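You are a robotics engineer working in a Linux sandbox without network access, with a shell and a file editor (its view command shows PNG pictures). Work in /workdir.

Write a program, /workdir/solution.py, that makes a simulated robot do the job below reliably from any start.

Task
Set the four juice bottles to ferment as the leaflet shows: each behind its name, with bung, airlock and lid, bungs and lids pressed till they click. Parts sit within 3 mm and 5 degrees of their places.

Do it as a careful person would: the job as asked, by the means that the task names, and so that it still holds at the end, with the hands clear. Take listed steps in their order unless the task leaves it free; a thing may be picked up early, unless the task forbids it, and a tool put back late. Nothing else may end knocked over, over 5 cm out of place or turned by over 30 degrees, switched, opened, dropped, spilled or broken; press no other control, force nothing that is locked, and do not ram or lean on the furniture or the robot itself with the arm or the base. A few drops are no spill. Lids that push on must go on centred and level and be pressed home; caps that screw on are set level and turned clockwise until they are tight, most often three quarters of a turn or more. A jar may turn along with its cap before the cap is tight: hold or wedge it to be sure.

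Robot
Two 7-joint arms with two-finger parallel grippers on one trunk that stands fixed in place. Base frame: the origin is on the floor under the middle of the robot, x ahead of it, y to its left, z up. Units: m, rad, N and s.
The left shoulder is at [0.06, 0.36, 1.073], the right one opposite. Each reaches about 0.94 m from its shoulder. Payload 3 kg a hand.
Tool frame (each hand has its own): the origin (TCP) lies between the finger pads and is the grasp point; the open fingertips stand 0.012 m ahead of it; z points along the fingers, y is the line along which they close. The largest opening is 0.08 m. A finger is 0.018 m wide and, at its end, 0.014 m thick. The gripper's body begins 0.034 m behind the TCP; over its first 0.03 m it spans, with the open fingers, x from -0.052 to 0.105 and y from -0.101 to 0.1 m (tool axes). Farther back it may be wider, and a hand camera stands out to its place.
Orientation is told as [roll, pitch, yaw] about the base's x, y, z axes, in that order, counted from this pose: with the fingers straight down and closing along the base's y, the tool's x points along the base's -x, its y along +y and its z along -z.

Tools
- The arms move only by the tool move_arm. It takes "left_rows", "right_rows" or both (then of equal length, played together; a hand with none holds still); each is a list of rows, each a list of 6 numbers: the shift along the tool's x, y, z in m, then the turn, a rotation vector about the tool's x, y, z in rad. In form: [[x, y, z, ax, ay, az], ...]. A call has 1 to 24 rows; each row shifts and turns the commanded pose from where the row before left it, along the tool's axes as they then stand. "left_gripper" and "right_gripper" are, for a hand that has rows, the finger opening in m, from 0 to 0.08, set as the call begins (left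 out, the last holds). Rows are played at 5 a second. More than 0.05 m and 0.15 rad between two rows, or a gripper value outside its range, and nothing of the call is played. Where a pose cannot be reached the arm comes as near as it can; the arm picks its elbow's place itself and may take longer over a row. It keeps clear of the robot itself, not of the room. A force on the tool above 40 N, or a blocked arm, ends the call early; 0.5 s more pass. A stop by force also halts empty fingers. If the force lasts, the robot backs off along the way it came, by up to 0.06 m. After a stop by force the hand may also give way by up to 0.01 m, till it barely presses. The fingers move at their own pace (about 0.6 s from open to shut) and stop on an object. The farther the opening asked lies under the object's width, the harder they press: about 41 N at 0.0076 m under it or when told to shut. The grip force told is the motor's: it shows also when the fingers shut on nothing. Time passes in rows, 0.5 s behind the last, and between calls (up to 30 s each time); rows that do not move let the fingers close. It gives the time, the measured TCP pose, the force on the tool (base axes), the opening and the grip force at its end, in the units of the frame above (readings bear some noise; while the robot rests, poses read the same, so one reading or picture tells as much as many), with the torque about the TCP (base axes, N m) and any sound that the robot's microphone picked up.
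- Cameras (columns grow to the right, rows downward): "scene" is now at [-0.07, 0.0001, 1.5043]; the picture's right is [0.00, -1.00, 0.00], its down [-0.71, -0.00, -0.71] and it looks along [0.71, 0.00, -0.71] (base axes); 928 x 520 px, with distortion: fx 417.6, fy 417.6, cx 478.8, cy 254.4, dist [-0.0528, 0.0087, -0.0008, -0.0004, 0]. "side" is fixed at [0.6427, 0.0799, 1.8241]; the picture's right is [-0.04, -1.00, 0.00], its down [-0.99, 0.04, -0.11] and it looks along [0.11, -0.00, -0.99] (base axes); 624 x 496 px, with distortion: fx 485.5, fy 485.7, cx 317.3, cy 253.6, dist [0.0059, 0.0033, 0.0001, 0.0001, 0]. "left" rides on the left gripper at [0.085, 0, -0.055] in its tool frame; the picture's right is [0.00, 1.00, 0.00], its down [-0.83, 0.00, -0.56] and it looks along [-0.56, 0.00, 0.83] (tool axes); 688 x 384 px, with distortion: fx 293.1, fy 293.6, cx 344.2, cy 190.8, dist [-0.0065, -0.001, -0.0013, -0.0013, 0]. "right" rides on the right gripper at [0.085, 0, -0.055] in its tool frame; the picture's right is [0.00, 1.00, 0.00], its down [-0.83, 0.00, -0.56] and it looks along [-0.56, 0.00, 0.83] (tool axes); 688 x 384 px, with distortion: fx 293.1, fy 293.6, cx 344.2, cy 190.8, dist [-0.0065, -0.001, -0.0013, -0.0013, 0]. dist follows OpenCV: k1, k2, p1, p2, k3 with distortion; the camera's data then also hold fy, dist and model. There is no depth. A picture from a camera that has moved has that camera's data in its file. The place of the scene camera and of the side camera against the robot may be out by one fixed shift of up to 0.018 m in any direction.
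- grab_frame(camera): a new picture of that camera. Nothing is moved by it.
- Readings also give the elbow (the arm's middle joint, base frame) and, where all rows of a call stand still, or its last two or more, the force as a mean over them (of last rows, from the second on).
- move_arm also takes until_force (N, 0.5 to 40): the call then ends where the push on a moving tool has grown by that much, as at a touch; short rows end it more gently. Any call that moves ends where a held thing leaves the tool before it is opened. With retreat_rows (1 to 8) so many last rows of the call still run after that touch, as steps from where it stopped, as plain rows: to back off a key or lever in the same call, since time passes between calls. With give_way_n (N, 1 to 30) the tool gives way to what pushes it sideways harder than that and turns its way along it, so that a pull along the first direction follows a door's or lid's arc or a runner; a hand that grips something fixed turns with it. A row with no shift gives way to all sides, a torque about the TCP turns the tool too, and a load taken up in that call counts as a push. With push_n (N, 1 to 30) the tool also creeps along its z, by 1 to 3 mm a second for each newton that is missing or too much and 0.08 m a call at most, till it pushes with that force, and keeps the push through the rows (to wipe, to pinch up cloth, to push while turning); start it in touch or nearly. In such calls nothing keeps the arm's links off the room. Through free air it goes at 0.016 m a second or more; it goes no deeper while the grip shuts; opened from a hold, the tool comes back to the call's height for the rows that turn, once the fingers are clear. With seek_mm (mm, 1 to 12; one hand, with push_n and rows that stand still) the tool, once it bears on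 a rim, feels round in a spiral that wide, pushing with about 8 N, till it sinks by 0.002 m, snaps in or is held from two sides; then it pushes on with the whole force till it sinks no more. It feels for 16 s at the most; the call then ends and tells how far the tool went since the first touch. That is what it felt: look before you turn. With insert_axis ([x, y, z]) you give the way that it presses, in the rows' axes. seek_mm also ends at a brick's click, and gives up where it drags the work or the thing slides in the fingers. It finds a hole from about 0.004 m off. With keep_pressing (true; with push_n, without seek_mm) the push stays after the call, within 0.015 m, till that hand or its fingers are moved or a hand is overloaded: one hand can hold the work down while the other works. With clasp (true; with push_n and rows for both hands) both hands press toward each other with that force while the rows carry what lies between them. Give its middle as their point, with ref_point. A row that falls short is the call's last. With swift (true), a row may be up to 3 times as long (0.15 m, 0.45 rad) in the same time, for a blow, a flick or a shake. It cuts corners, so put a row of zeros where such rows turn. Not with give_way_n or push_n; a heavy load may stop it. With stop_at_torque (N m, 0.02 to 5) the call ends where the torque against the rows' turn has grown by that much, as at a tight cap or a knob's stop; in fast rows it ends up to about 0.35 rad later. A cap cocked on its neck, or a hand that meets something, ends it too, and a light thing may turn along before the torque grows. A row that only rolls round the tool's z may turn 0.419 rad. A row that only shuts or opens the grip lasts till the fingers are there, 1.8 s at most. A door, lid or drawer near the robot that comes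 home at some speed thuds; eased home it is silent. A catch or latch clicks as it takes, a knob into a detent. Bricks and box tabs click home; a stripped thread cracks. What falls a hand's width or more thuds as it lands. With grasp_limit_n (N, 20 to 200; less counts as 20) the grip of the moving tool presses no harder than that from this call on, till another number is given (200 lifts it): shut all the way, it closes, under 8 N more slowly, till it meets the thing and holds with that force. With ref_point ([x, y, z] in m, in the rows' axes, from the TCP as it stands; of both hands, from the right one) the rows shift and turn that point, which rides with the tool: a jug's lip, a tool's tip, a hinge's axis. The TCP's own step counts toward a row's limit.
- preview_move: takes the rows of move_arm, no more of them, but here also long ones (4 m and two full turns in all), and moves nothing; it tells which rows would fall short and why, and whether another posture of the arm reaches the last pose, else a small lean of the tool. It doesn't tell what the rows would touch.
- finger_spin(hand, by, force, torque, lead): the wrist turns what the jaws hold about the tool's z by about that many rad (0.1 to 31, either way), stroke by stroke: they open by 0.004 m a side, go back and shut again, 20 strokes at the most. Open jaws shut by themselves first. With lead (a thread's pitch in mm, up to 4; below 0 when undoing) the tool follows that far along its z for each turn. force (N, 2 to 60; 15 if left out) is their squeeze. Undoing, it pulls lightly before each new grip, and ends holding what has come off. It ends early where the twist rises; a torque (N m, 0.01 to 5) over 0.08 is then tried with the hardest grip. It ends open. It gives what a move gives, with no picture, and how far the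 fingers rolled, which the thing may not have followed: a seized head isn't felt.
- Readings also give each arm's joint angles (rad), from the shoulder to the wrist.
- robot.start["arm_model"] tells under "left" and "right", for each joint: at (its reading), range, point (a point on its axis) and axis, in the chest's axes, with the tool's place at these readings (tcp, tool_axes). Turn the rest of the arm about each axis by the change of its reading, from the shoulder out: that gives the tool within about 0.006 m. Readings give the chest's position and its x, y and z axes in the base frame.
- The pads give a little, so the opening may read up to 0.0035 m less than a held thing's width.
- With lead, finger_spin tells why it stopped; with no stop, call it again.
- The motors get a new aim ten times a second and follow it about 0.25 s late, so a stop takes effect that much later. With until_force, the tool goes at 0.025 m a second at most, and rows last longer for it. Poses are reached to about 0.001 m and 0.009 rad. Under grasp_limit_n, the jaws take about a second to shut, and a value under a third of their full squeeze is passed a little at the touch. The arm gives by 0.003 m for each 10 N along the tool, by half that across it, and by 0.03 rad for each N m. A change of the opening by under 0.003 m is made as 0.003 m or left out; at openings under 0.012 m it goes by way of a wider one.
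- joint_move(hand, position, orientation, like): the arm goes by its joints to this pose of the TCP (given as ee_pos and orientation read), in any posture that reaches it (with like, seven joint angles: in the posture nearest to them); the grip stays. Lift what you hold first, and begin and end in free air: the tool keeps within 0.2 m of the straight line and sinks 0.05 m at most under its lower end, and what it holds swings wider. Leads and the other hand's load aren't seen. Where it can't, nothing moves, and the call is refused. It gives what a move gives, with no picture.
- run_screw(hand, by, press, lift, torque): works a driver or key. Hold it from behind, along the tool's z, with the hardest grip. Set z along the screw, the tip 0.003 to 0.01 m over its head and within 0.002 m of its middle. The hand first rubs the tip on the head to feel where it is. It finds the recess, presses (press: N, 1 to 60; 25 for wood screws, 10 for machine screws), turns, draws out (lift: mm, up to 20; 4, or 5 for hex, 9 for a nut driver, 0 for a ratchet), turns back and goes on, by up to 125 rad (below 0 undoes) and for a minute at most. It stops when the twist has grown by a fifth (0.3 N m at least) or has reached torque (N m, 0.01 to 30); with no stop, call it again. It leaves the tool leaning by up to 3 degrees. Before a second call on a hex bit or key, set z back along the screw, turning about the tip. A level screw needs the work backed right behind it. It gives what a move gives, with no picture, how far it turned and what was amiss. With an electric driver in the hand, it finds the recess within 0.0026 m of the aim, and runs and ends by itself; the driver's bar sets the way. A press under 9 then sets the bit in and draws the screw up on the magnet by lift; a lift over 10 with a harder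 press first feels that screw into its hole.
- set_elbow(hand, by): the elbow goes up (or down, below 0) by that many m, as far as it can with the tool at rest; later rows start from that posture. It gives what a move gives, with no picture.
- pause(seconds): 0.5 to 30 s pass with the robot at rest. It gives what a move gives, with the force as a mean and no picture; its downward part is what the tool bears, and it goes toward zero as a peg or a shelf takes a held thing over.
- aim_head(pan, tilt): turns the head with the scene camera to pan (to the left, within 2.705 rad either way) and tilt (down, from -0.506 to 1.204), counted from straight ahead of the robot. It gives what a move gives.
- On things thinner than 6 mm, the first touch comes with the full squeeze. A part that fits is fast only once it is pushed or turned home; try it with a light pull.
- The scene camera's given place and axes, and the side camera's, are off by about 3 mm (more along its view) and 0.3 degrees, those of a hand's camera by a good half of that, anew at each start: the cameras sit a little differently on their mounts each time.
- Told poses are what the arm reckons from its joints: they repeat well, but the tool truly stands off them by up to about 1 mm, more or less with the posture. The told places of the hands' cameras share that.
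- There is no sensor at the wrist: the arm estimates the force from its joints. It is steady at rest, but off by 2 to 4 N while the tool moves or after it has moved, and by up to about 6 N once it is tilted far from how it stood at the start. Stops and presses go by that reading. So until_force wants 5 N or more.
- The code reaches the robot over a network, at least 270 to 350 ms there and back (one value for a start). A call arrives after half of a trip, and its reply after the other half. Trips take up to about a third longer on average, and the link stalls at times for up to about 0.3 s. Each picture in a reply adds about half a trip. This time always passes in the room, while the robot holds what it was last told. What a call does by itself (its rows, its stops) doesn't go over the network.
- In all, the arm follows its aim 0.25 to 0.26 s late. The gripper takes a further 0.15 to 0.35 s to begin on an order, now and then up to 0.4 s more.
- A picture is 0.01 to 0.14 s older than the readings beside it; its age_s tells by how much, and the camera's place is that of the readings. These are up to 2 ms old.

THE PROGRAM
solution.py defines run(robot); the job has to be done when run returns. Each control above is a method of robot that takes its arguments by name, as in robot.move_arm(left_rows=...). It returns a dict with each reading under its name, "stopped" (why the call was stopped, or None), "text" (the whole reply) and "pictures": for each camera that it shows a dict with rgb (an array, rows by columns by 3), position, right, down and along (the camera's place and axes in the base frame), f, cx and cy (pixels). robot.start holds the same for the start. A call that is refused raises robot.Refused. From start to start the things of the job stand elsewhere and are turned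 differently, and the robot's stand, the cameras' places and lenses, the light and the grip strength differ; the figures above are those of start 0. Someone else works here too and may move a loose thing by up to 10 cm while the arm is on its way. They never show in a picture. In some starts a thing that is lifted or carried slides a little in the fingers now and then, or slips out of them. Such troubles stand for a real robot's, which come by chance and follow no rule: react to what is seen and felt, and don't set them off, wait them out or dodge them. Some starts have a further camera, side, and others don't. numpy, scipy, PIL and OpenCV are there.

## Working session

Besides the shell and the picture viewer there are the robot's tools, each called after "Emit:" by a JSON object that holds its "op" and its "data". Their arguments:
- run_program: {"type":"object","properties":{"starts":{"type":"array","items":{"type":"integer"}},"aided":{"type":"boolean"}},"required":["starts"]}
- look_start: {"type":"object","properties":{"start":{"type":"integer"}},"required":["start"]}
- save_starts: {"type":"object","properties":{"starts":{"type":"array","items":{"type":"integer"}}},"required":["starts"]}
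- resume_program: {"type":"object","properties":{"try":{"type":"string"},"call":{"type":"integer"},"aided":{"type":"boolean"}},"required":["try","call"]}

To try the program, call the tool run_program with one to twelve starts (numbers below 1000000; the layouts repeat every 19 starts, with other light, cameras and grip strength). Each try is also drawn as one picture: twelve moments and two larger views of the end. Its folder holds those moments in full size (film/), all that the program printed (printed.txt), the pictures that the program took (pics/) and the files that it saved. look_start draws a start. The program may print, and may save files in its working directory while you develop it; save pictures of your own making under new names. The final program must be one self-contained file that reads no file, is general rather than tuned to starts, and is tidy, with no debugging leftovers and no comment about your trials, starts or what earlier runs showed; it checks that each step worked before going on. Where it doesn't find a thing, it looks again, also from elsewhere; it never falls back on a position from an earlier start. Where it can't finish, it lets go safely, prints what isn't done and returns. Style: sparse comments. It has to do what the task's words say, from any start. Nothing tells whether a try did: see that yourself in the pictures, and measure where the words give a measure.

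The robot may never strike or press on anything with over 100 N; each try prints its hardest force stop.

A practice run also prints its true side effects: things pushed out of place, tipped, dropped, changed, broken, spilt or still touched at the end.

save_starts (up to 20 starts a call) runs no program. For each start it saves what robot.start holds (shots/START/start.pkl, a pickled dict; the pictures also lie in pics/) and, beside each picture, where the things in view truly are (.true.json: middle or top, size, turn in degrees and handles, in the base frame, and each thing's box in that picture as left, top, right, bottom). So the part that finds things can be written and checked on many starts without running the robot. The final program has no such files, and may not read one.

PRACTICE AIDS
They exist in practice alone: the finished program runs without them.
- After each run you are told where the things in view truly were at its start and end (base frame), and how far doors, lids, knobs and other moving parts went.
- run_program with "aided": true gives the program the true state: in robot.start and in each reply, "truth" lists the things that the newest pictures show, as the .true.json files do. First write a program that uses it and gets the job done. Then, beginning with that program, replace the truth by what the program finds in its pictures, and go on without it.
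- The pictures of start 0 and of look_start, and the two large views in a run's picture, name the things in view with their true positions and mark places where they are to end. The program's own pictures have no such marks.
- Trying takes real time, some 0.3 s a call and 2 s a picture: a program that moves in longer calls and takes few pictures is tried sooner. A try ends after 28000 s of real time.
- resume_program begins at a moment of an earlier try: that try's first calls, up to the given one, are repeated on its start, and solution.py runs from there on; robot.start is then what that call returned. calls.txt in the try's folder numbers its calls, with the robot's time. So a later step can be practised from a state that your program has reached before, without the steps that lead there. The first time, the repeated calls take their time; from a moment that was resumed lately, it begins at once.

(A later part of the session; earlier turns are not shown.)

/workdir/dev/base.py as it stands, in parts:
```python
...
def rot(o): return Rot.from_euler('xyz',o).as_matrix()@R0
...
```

View /workdir/dev/a.png

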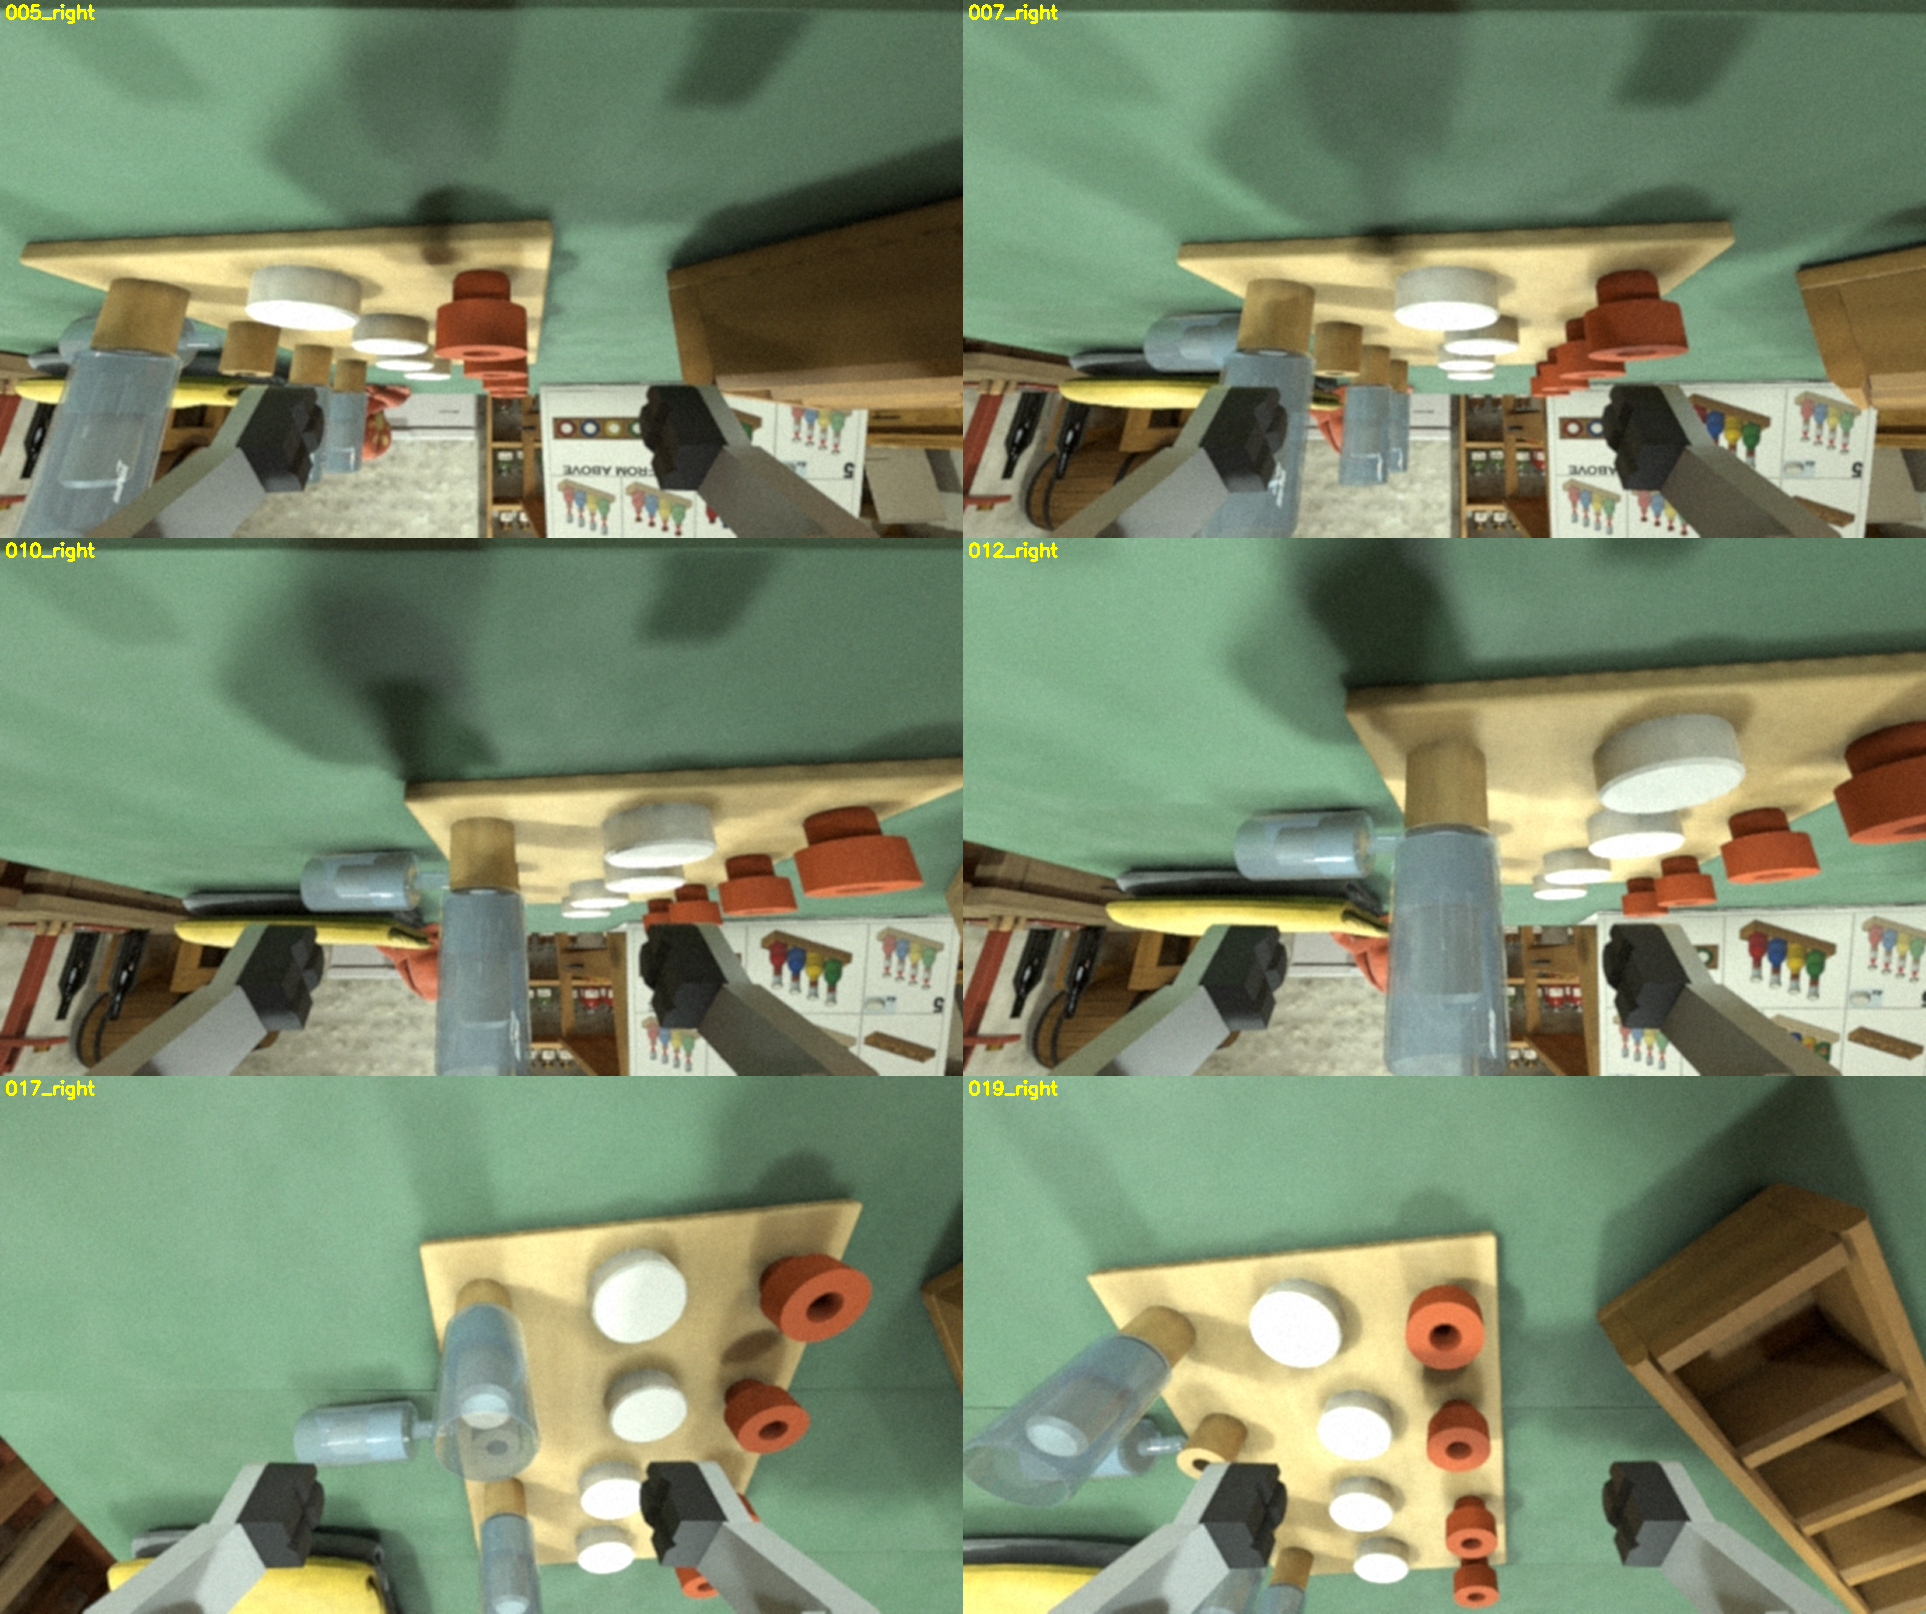

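View /workdir/dev/b.png

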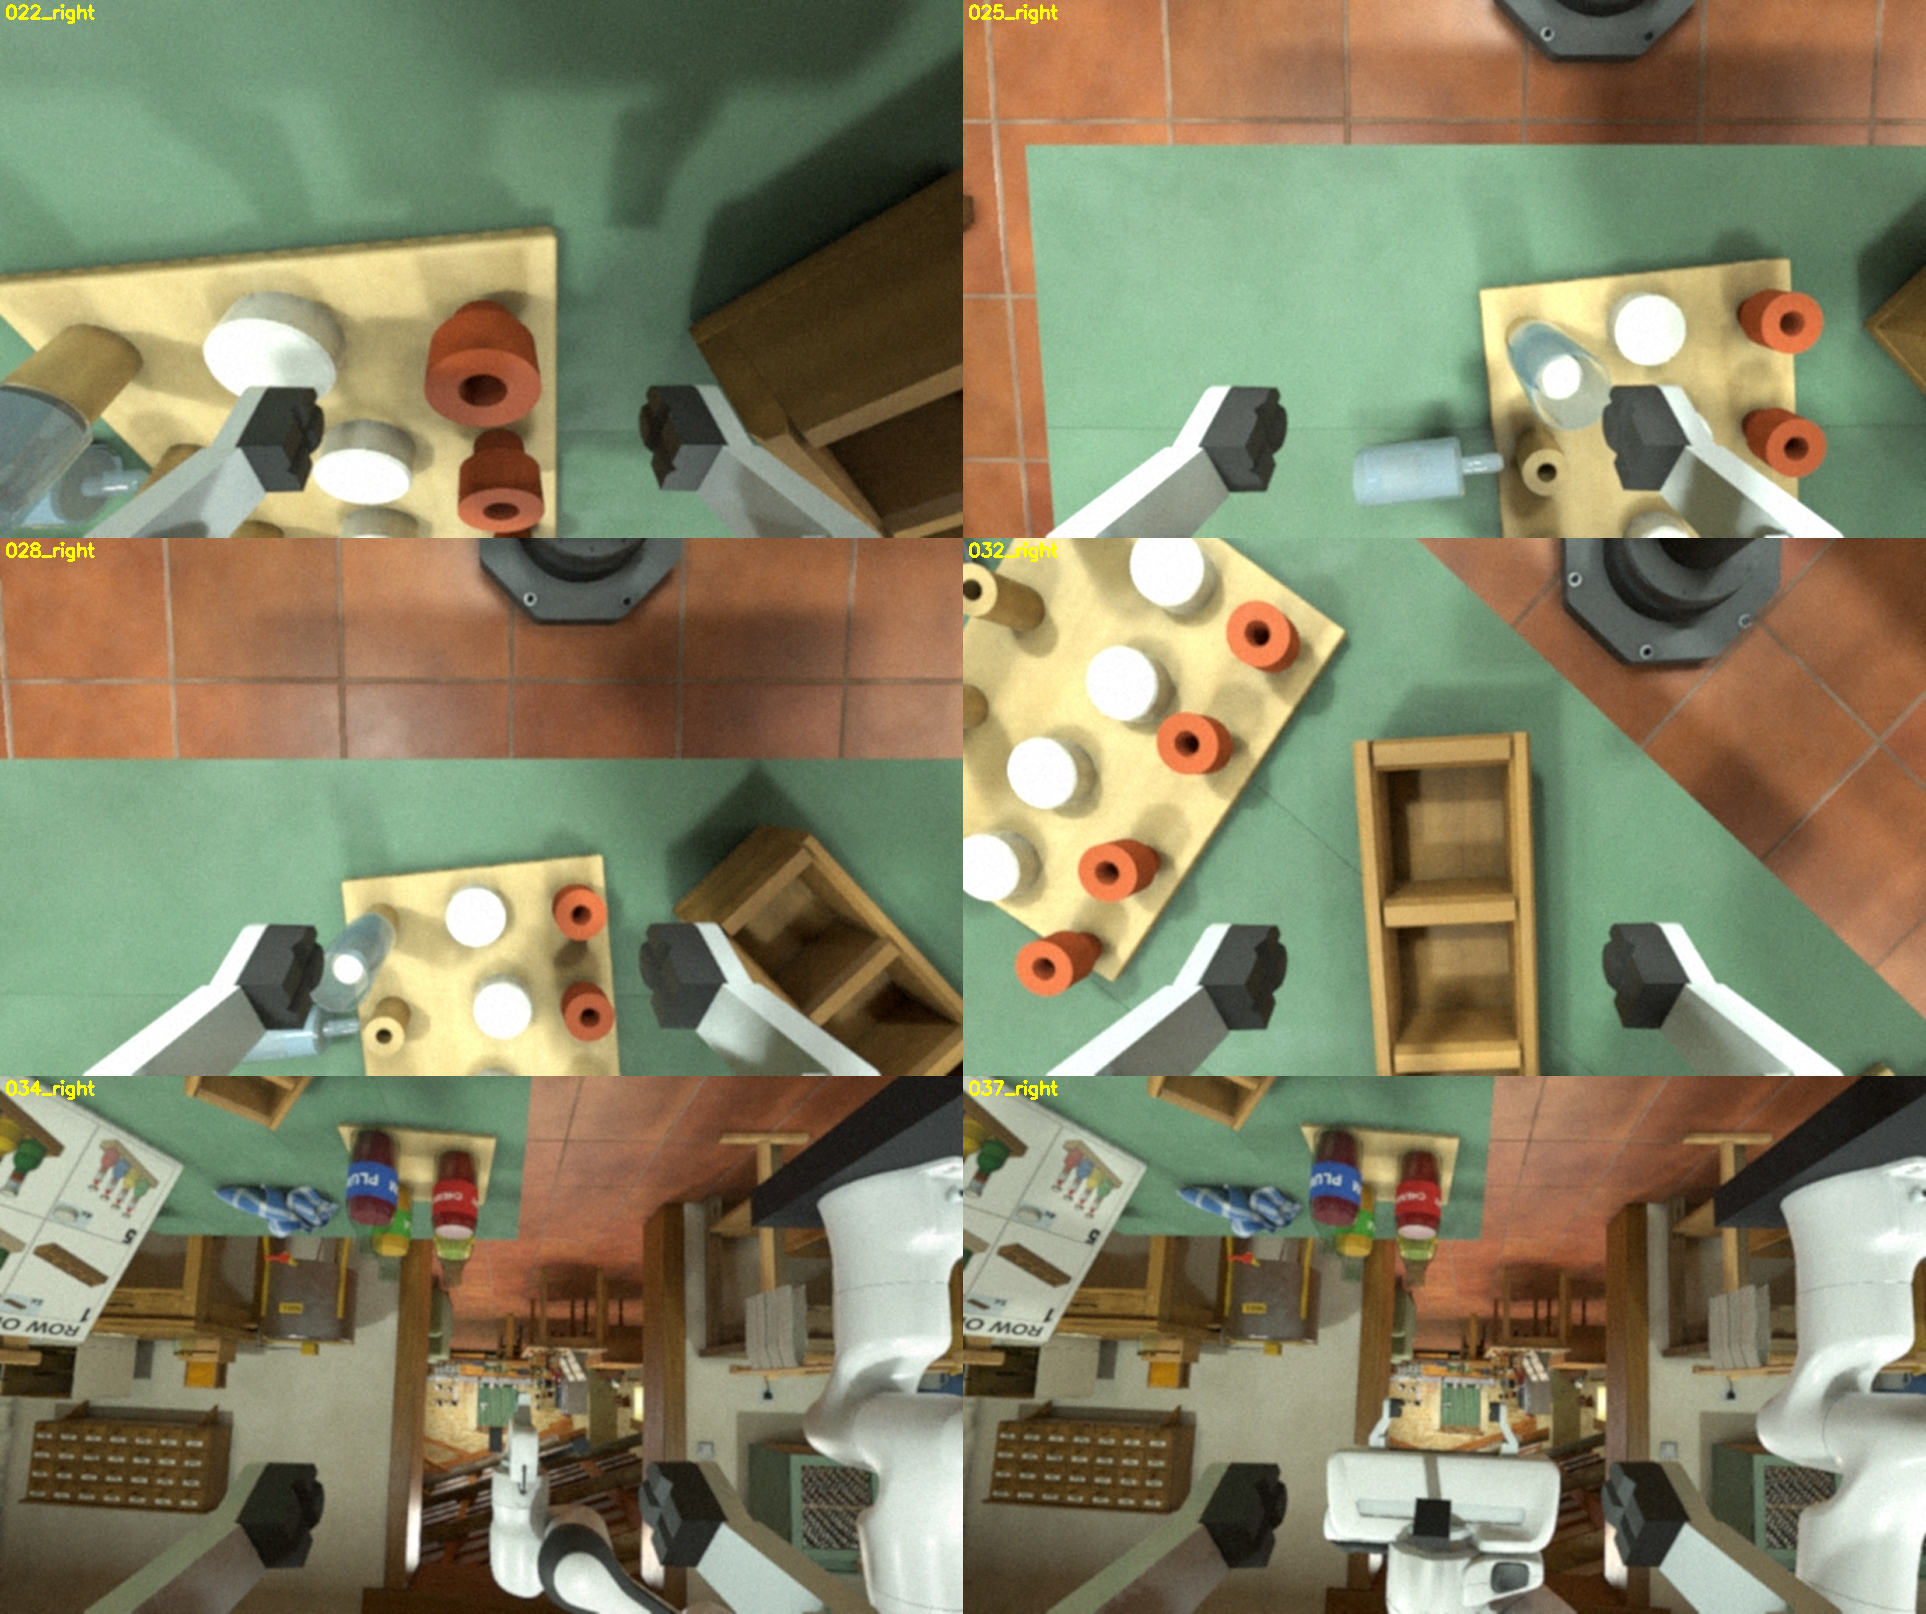

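View /workdir/dev/c.png

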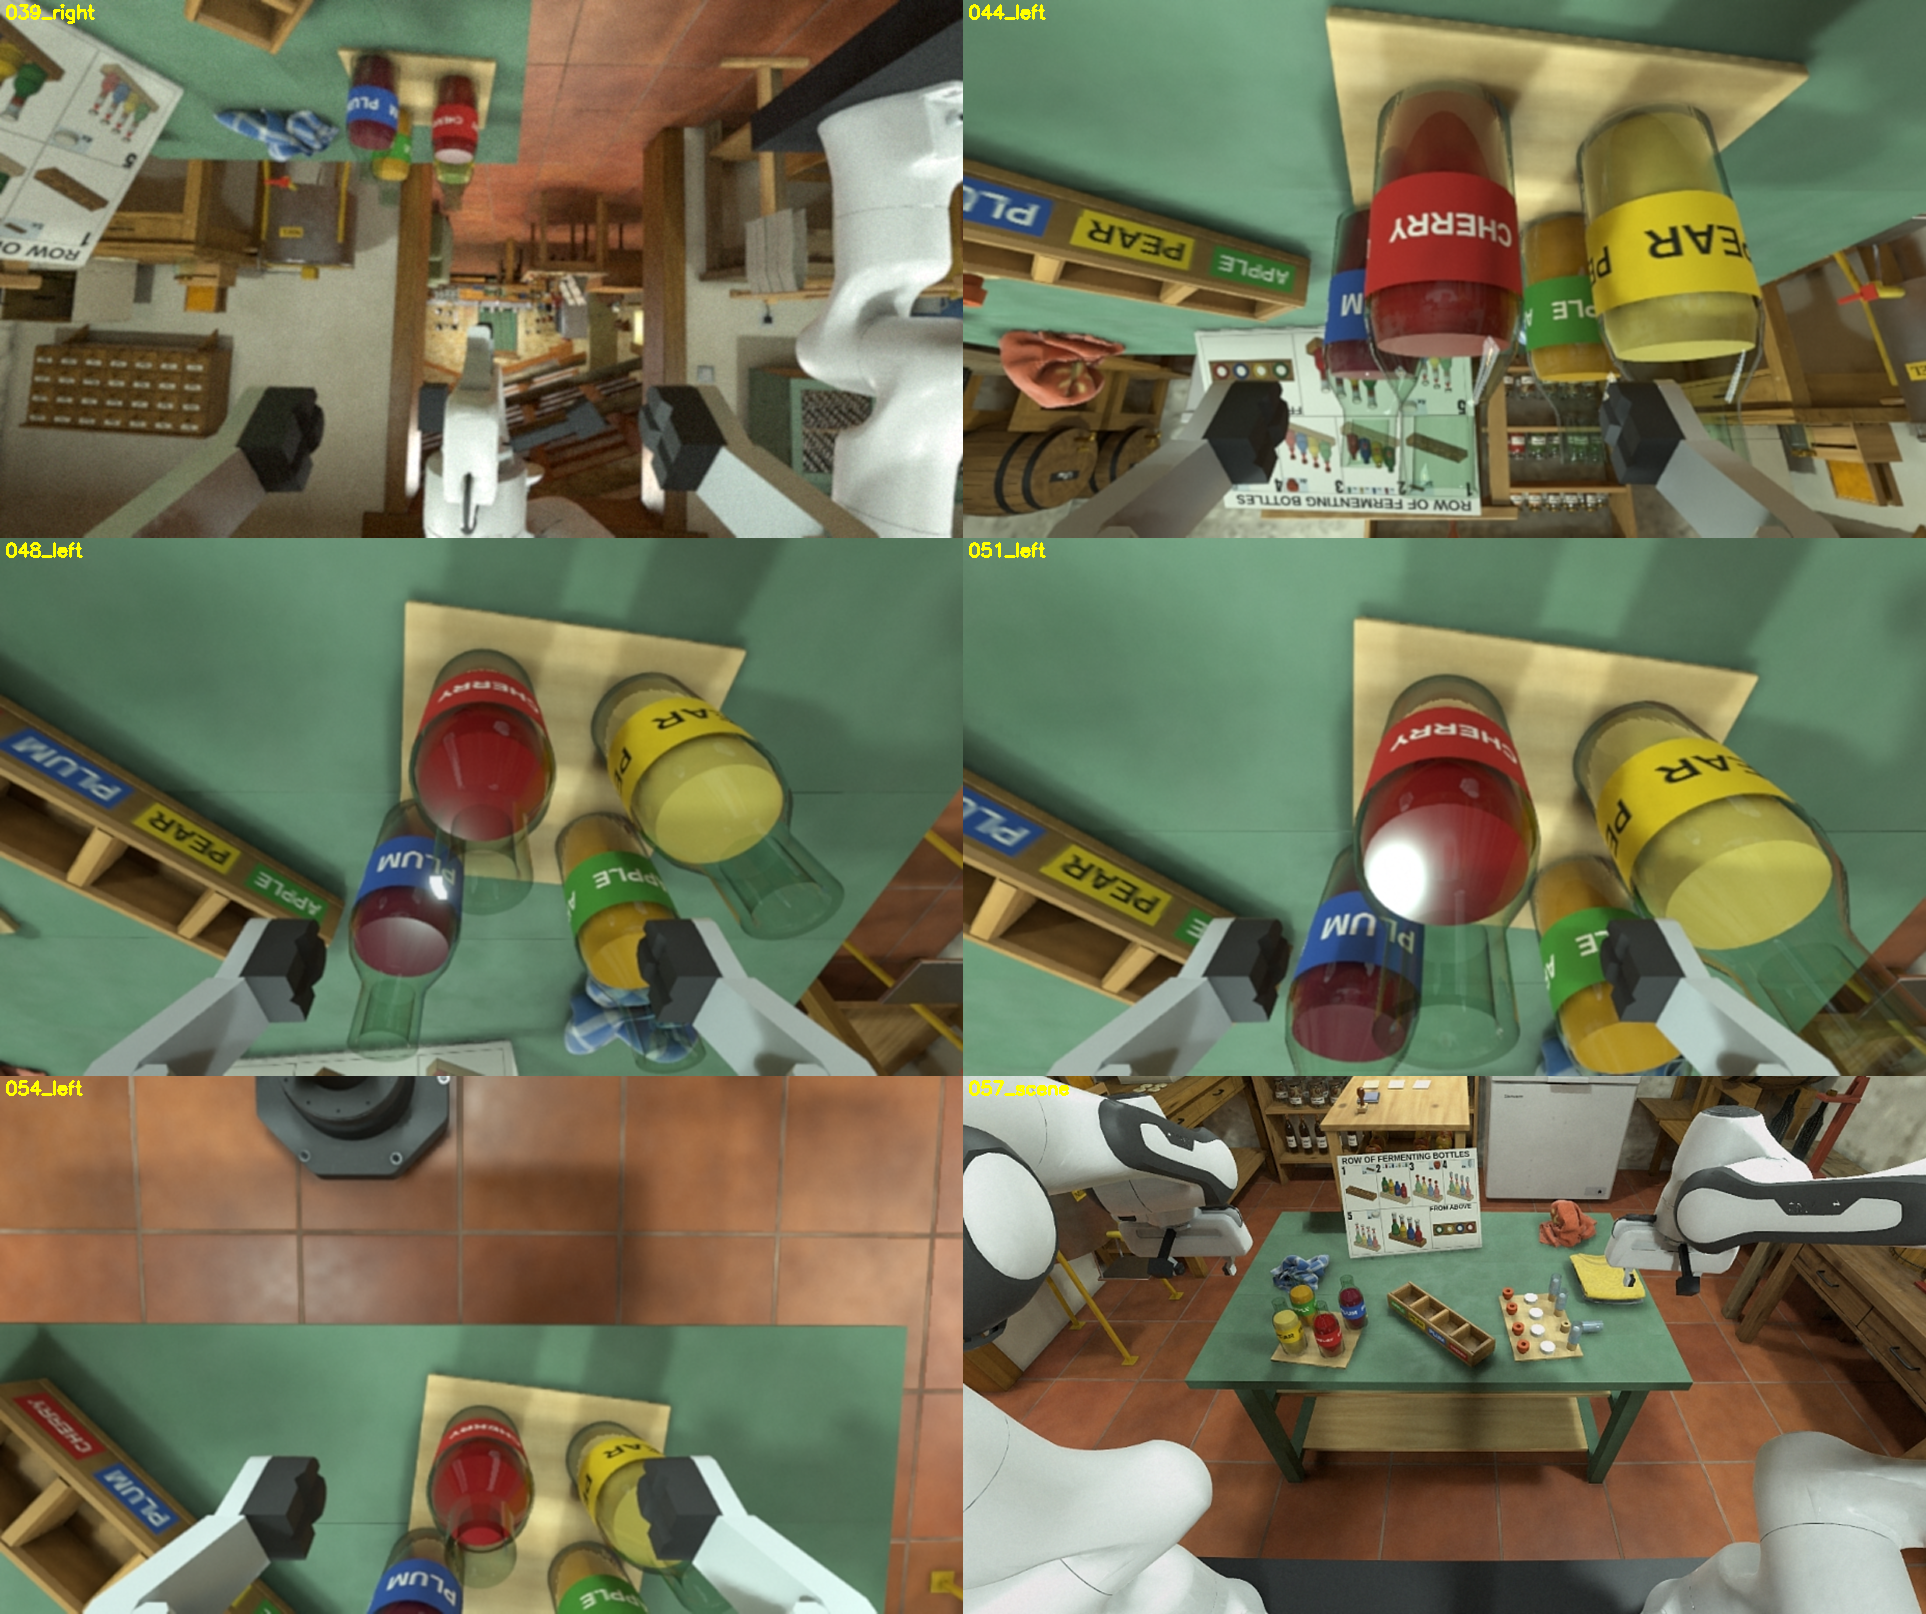

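```bash
cd /workdir; grep -o "{'right hand.*" runs/003_start0/printed.txt | cut -c1-400; python3 - <<'E'
import pickle,numpy as np,cv2,sys
sys.path.insert(0,'dev')
from base import *
crops=[]
for s in range(19):
    d=pickle.load(open(f'shots/{s}/start.pkl','rb'))
    o=[]
    for h in ('left','right'):
        p=d['pictures'][h]; R=rot(d[h+'_orientation'])
        t=R.T@(p['position']-d[h+'_ee_pos']); al=R.T@p['along']
        o.append(f"{t*1000} {np.degrees(np.arctan2(-al[0],al[2])):.2f} f{p['f']} {p['cx']} {p['cy']}")
        if s<6: crops.append(cv2.resize(p['rgb'][250:384,140:550,::-1],None,fx=2,fy=2,interpolation=cv2.INTER_CUBIC))
    p=d['pictures']['scene']
    print(s,' | '.join(o),'| scene',p['position'],p['f'],d['head pan, tilt'],d['chest position'][2])
cv2.imwrite('dev/a.png',np.vstack([np.hstack(crops[i:i+2]) for i in range(0,12,2)]))
E
```

```text
{'right hand out of reach, approached as far as the arm can': 'row 7 (row 7: the arm is stretched; short by 0.008 m and 0.07 rad)'}
0 [ 84.0896  -0.2    -55.2683] 34.15 f293.1 344.2 190.8 | [ 84.7   0.8 -56.2] 34.20 f293.1 344.2 190.8 | scene [-0.07    0.0001  1.5043] 417.6 [0.0, 0.785] 1.0727
1 [ 84.7   0.4 -54.9] 34.23 f293.1 344.2 190.8 | [ 85.6   0.8 -56. ] 34.20 f293.1 344.2 190.8 | scene [-0.069   0.0006  1.506 ] 472.8 [0.007, 0.768] 1.0731
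2 [ 85.4   0.9 -55. ] 34.21 f293.1 344.2 190.8 | [ 86.1119   0.172  -55.9279] 34.26 f293.1 344.2 190.8 | scene [-0.0703  0.004   1.5039] 371.6 [0.042, 0.789] 1.0729
3 [ 84.8001   0.0152 -55.    ] 34.26 f293.1 344.2 190.8 | [ 84.7127   0.5308 -55.6307] 34.29 f293.1 344.2 190.8 | scene [-0.0696  0.0108  1.5059] 398.5 [0.113, 0.768] 1.073
4 [ 84.7  -0.3 -55. ] 34.29 f293.1 344.2 190.8 | [ 84.5229   0.2    -55.5624] 34.33 f293.1 344.2 190.8 | scene [-0.0712 -0.006   1.5026] 454.2 [-0.065, 0.805] 1.073
5 [ 84.5992  -0.4692 -54.9   ] 34.27 f293.1 344.2 190.8 | [ 84.1128   0.     -56.3319] 34.30 f293.1 344.2 190.8 | scene [-0.068  -0.0011  1.5075] 425.4 [-0.012, 0.752] 1.0728
6 [ 84.4997   0.3845 -54.9   ] 34.08 f293.1 344.2 190.8 | [ 85.3      1.0124 -56.1981] 34.07 f293.1 344.2 190.8 | scene [-0.0679  0.0036  1.5079] 378.5 [0.038, 0.747] 1.0731
7 [ 85.9   0.1 -55.1] 34.23 f293.1 344.2 190.8 | [ 86.0996  -0.2583 -56.    ] 34.17 f293.1 344.2 190.8 | scene [-0.0692 -0.0102  1.5066] 380.6 [-0.106, 0.761] 1.0731
8 [ 84.7911   0.925  -54.968 ] 34.07 f293.1 344.2 190.8 | [ 85.7   0.3 -55.9] 34.13 f293.1 344.2 190.8 | scene [-0.0706 -0.0026  1.5032] 381.5 [-0.028, 0.796] 1.0728
9 [ 85.7083  -0.7856 -54.4287] 34.23 f293.1 344.2 190.8 | [ 84.5126  -0.8    -56.2311] 34.24 f293.1 344.2 190.8 | scene [-0.0718  0.0403  1.5163] 380.4 [0.412, 0.663] 1.0729
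10 [ 85.5089  -0.5708 -54.8291] 34.25 f293.1 344.2 190.8 | [ 84.9987  -0.555  -55.8   ] 34.17 f293.1 344.2 190.8 | scene [-0.0692 -0.0002  1.5054] 374.1 [-0.003, 0.773] 1.073
11 [ 84.4548   0.6    -54.7156] 34.30 f293.1 344.2 190.8 | [ 85.2   1.  -56.2] 34.22 f293.1 344.2 190.8 | scene [-0.0701  0.01    1.5049] 364.1 [0.105, 0.778] 1.073
12 [ 85.3064   0.826  -54.6295] 34.18 f293.1 344.2 190.8 | [ 86.1   0.  -56.3] 34.15 f293.1 344.2 190.8 | scene [-0.07    0.0054  1.5044] 356.6 [0.058, 0.784] 1.073
13 [ 84.6   0.2 -54.6] 34.21 f293.1 344.2 190.8 | [ 85.0141   0.8302 -56.0301] 34.19 f293.1 344.2 190.8 | scene [-0.0716  0.0045  1.5019] 388.7 [0.049, 0.812] 1.0731
14 [ 85.2   0.8 -54.9] 34.24 f293.1 344.2 190.8 | [ 86.    0.5 -56.2] 34.23 f293.1 344.2 190.8 | scene [-0.0678  0.0071  1.5083] 461.8 [0.073, 0.744] 1.0731
15 [ 84.5   0.4 -54.9] 34.23 f293.1 344.2 190.8 | [ 85.5   0.9 -56.2] 34.22 f293.1 344.2 190.8 | scene [-0.0683  0.0012  1.507 ] 399.1 [0.012, 0.757] 1.073
16 [ 84.5   0.6 -55. ] 34.18 f293.1 344.2 190.8 | [ 85.2   0.8 -55.9] 34.17 f293.1 344.2 190.8 | scene [-0.0687  0.006   1.5066] 425.6 [0.063, 0.761] 1.073
17 [ 85.1  -0.4 -54.9] 34.23 f293.1 344.2 190.8 | [ 84.3  -0.4 -55.8] 34.26 f293.1 344.2 190.8 | scene [-0.0702  0.0129  1.5054] 367.0 [0.136, 0.775] 1.0731
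18 [ 85.9898   0.2861 -55.0721] 34.09 f293.1 344.2 190.8 | [ 85.8009  -0.8142 -56.6   ] 34.13 f293.1 344.2 190.8 | scene [-0.0708  0.0018  1.503 ] 459.0 [0.019, 0.799] 1.0731
```

View /workdir/dev/a.png

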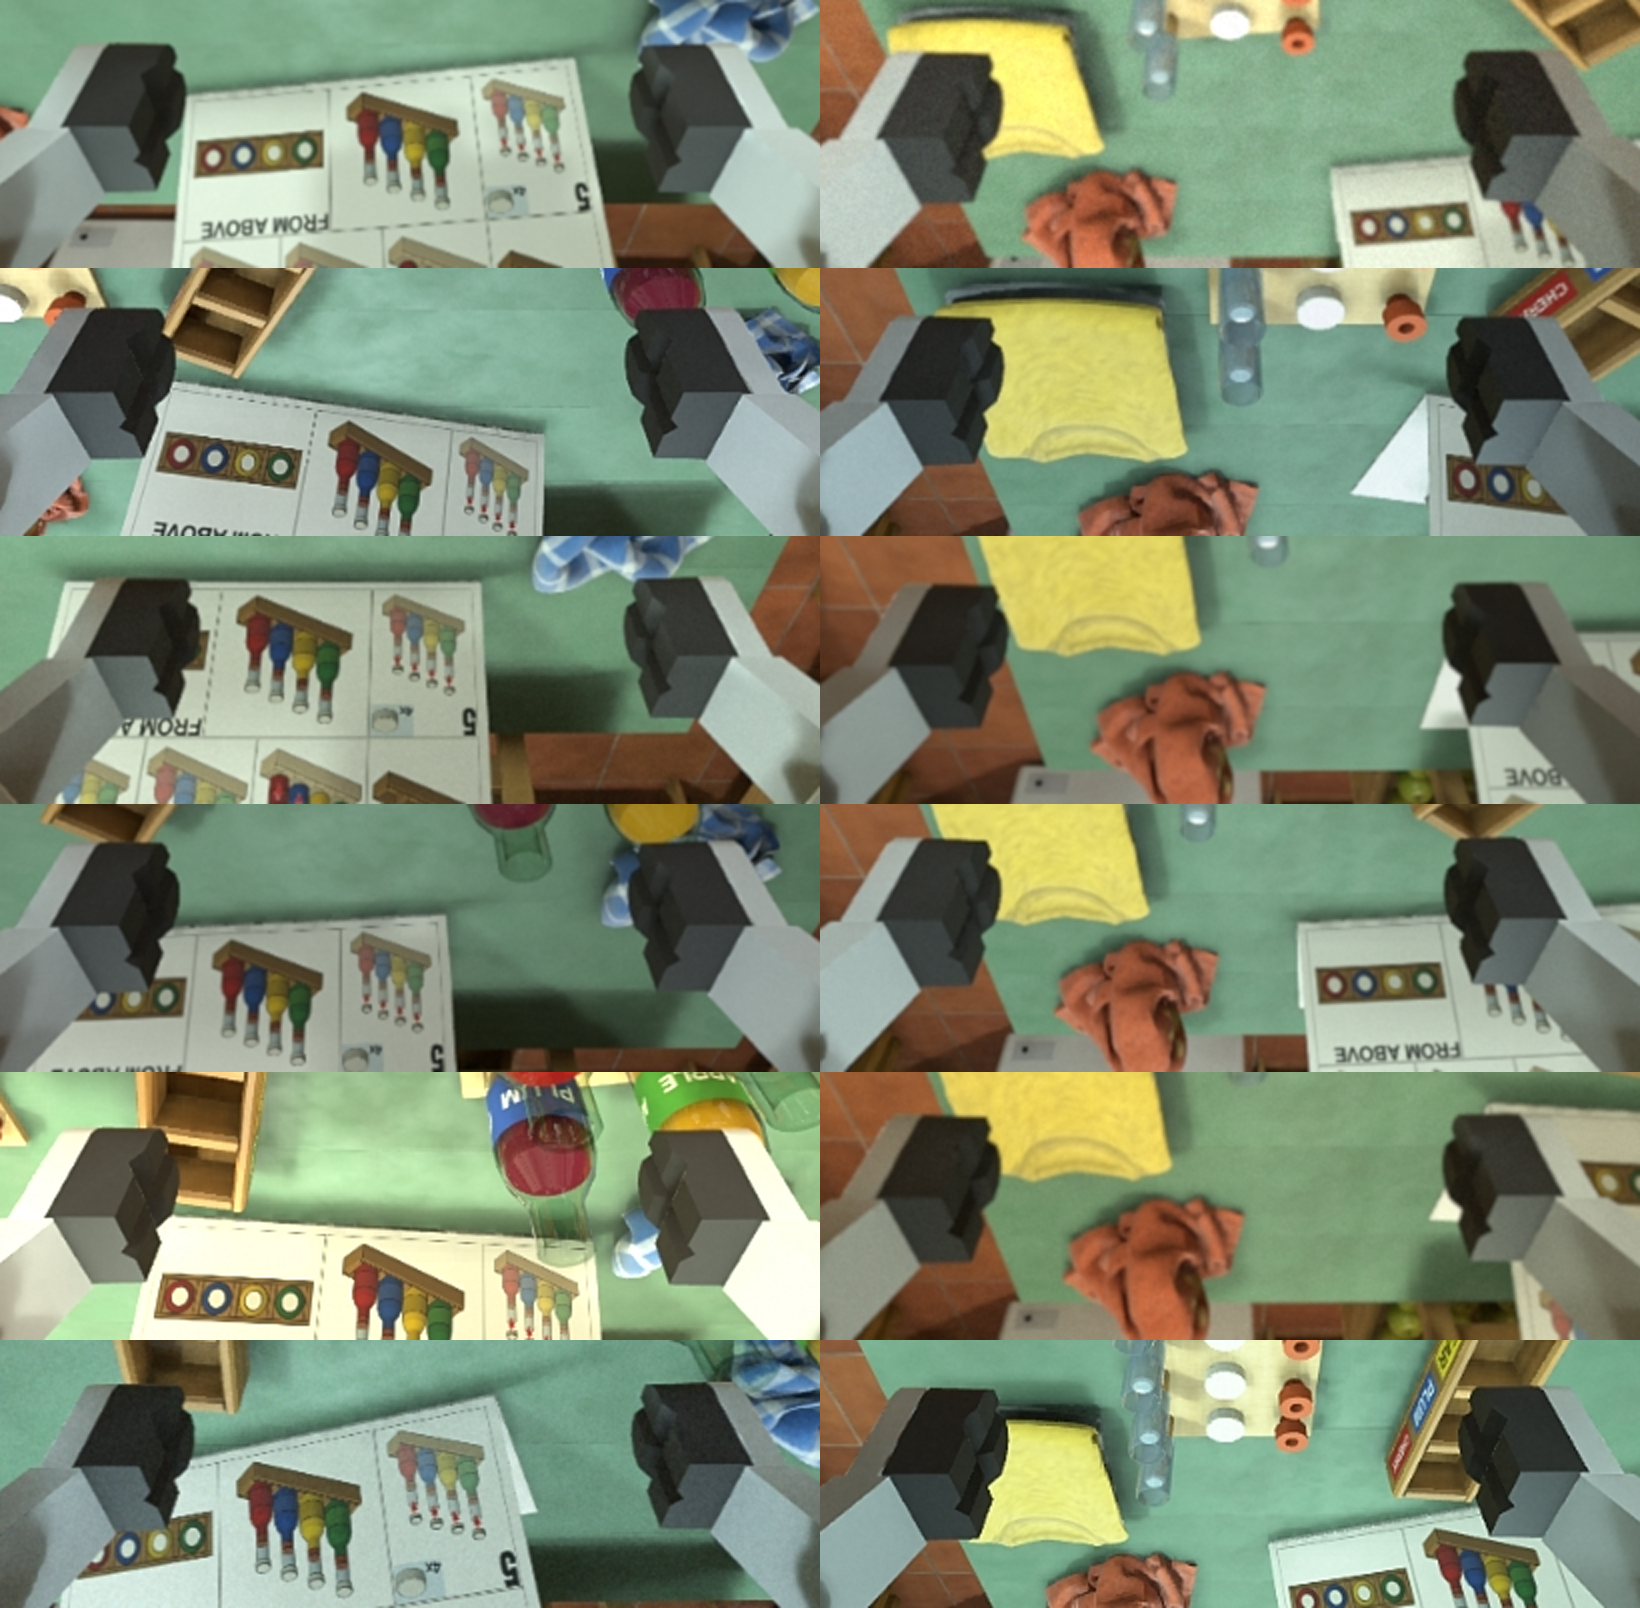

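```bash
cd /workdir; cat > dev/cam.py <<'E'
import json,cv2,numpy as np
class Cam:
    def __init__(s,path):
        j=json.load(open(path+'.json')); s.im=cv2.imread(path+'.png'); s.j=j
        s.C=np.array(j['position']); s.M=np.array([j['right'],j['down'],j['along']])
    def project(s,P):
        j=s.j; q=(np.asarray(P)-s.C)@s.M.T; x=q[...,0]/q[...,2]; y=q[...,1]/q[...,2]
        k1,k2,p1,p2,k3=j['dist']; r=x*x+y*y; d=1+k1*r+k2*r*r
        return np.stack([j['f']*(x*d+2*p1*x*y+p2*(r+2*x*x))+j['cx'],j['fy']*(y*d+p1*(r+2*y*y)+2*p2*x*y)+j['cy']],-1)
    def plane(s,o,u,v,us,vs,ppm,grid=.005):
        U,V=np.meshgrid(np.arange(us[0],us[1],1/ppm),np.arange(vs[1],vs[0],-1/ppm))
        uv=s.project(o+U[...,None]*u+V[...,None]*v).astype('f4')
        im=cv2.remap(s.im,uv[...,0],uv[...,1],cv2.INTER_CUBIC)
        ov=im.copy()
        for a in np.arange(np.ceil(us[0]/grid)*grid,us[1],grid):
            x=int(round((a-us[0])*ppm)); cv2.line(ov,(x,0),(x,im.shape[0]),(255,0,255),1)
            if round(a/grid)%2==0: cv2.putText(im,'%d'%round(a*1000),(x-8,12),0,.4,(0,0,0),1); cv2.putText(ov,'%d'%round(a*1000),(x-8,12),0,.4,(0,0,0),1)
        for a in np.arange(np.ceil(vs[0]/grid)*grid,vs[1],grid):
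            y=int(round((vs[1]-a)*ppm)); cv2.line(ov,(0,y),(im.shape[1],y),(255,0,255),1)
            if round(a/grid)%2==0: cv2.putText(im,'%d'%round(a*1000),(0,y),0,.4,(255,255,255),1); cv2.putText(ov,'%d'%round(a*1000),(0,y),0,.4,(255,255,255),1)
        return cv2.addWeighted(im,.75,ov,.25,0)
    def elev(s,o,w,zs,ppm):
        o=np.array(o); d=o-s.C; d[2]=0; d/=np.linalg.norm(d)
        return s.plane(o,np.array([d[1],-d[0],0]),np.array([0,0,1.]),(-w,w),zs,ppm)
E
python3 - <<'E'
import sys; sys.path.insert(0,'dev')
from cam import *
P='runs/003_start0/pics/'
a=Cam(P+'005_right').elev([.654,-.162,.728],.025,(-.01,.085),9000)
b=Cam(P+'007_right').elev([.66,-.224,.728],.025,(-.01,.085),9000)
c=Cam(P+'012_right').elev([.667,-.286,.728],.025,(-.01,.085),9000)
d=Cam(P+'017_right').elev([.667,-.286,.728],.025,(-.01,.085),9000)
cv2.imwrite('dev/a.png',np.hstack([a,b,c,d]))
a=Cam(P+'044_left').elev([.652,.302,.728],.04,(-.01,.17),5500)
b=Cam(P+'048_left').elev([.664,.397,.728],.04,(-.01,.17),5500)
c=Cam(P+'048_left').elev([.748,.26,.728],.04,(-.01,.17),5500)
d=Cam(P+'051_left').elev([.652,.302,.728],.04,(-.01,.17),5500)
cv2.imwrite('dev/b.png',np.hstack([a,b,c,d]))
u=np.array([-1,-1,0])/2**.5; v=np.array([1,-1,0])/2**.5
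a=Cam(P+'032_right').plane(np.array([.746,.046,.765]),u,v,(-.01,.17),(-.05,.05),6000)
al=np.radians(97); u=np.array([np.cos(al),np.sin(al),0]); v=np.array([-u[1],u[0],0])
b=Cam(P+'025_right').plane(np.array([.738,-.338,.735]),u,v,(-.055,.055),(-.05,.05),6000)
cv2.imwrite('dev/c.png',np.hstack([a,b]))
E
```

```text
(no output)
```

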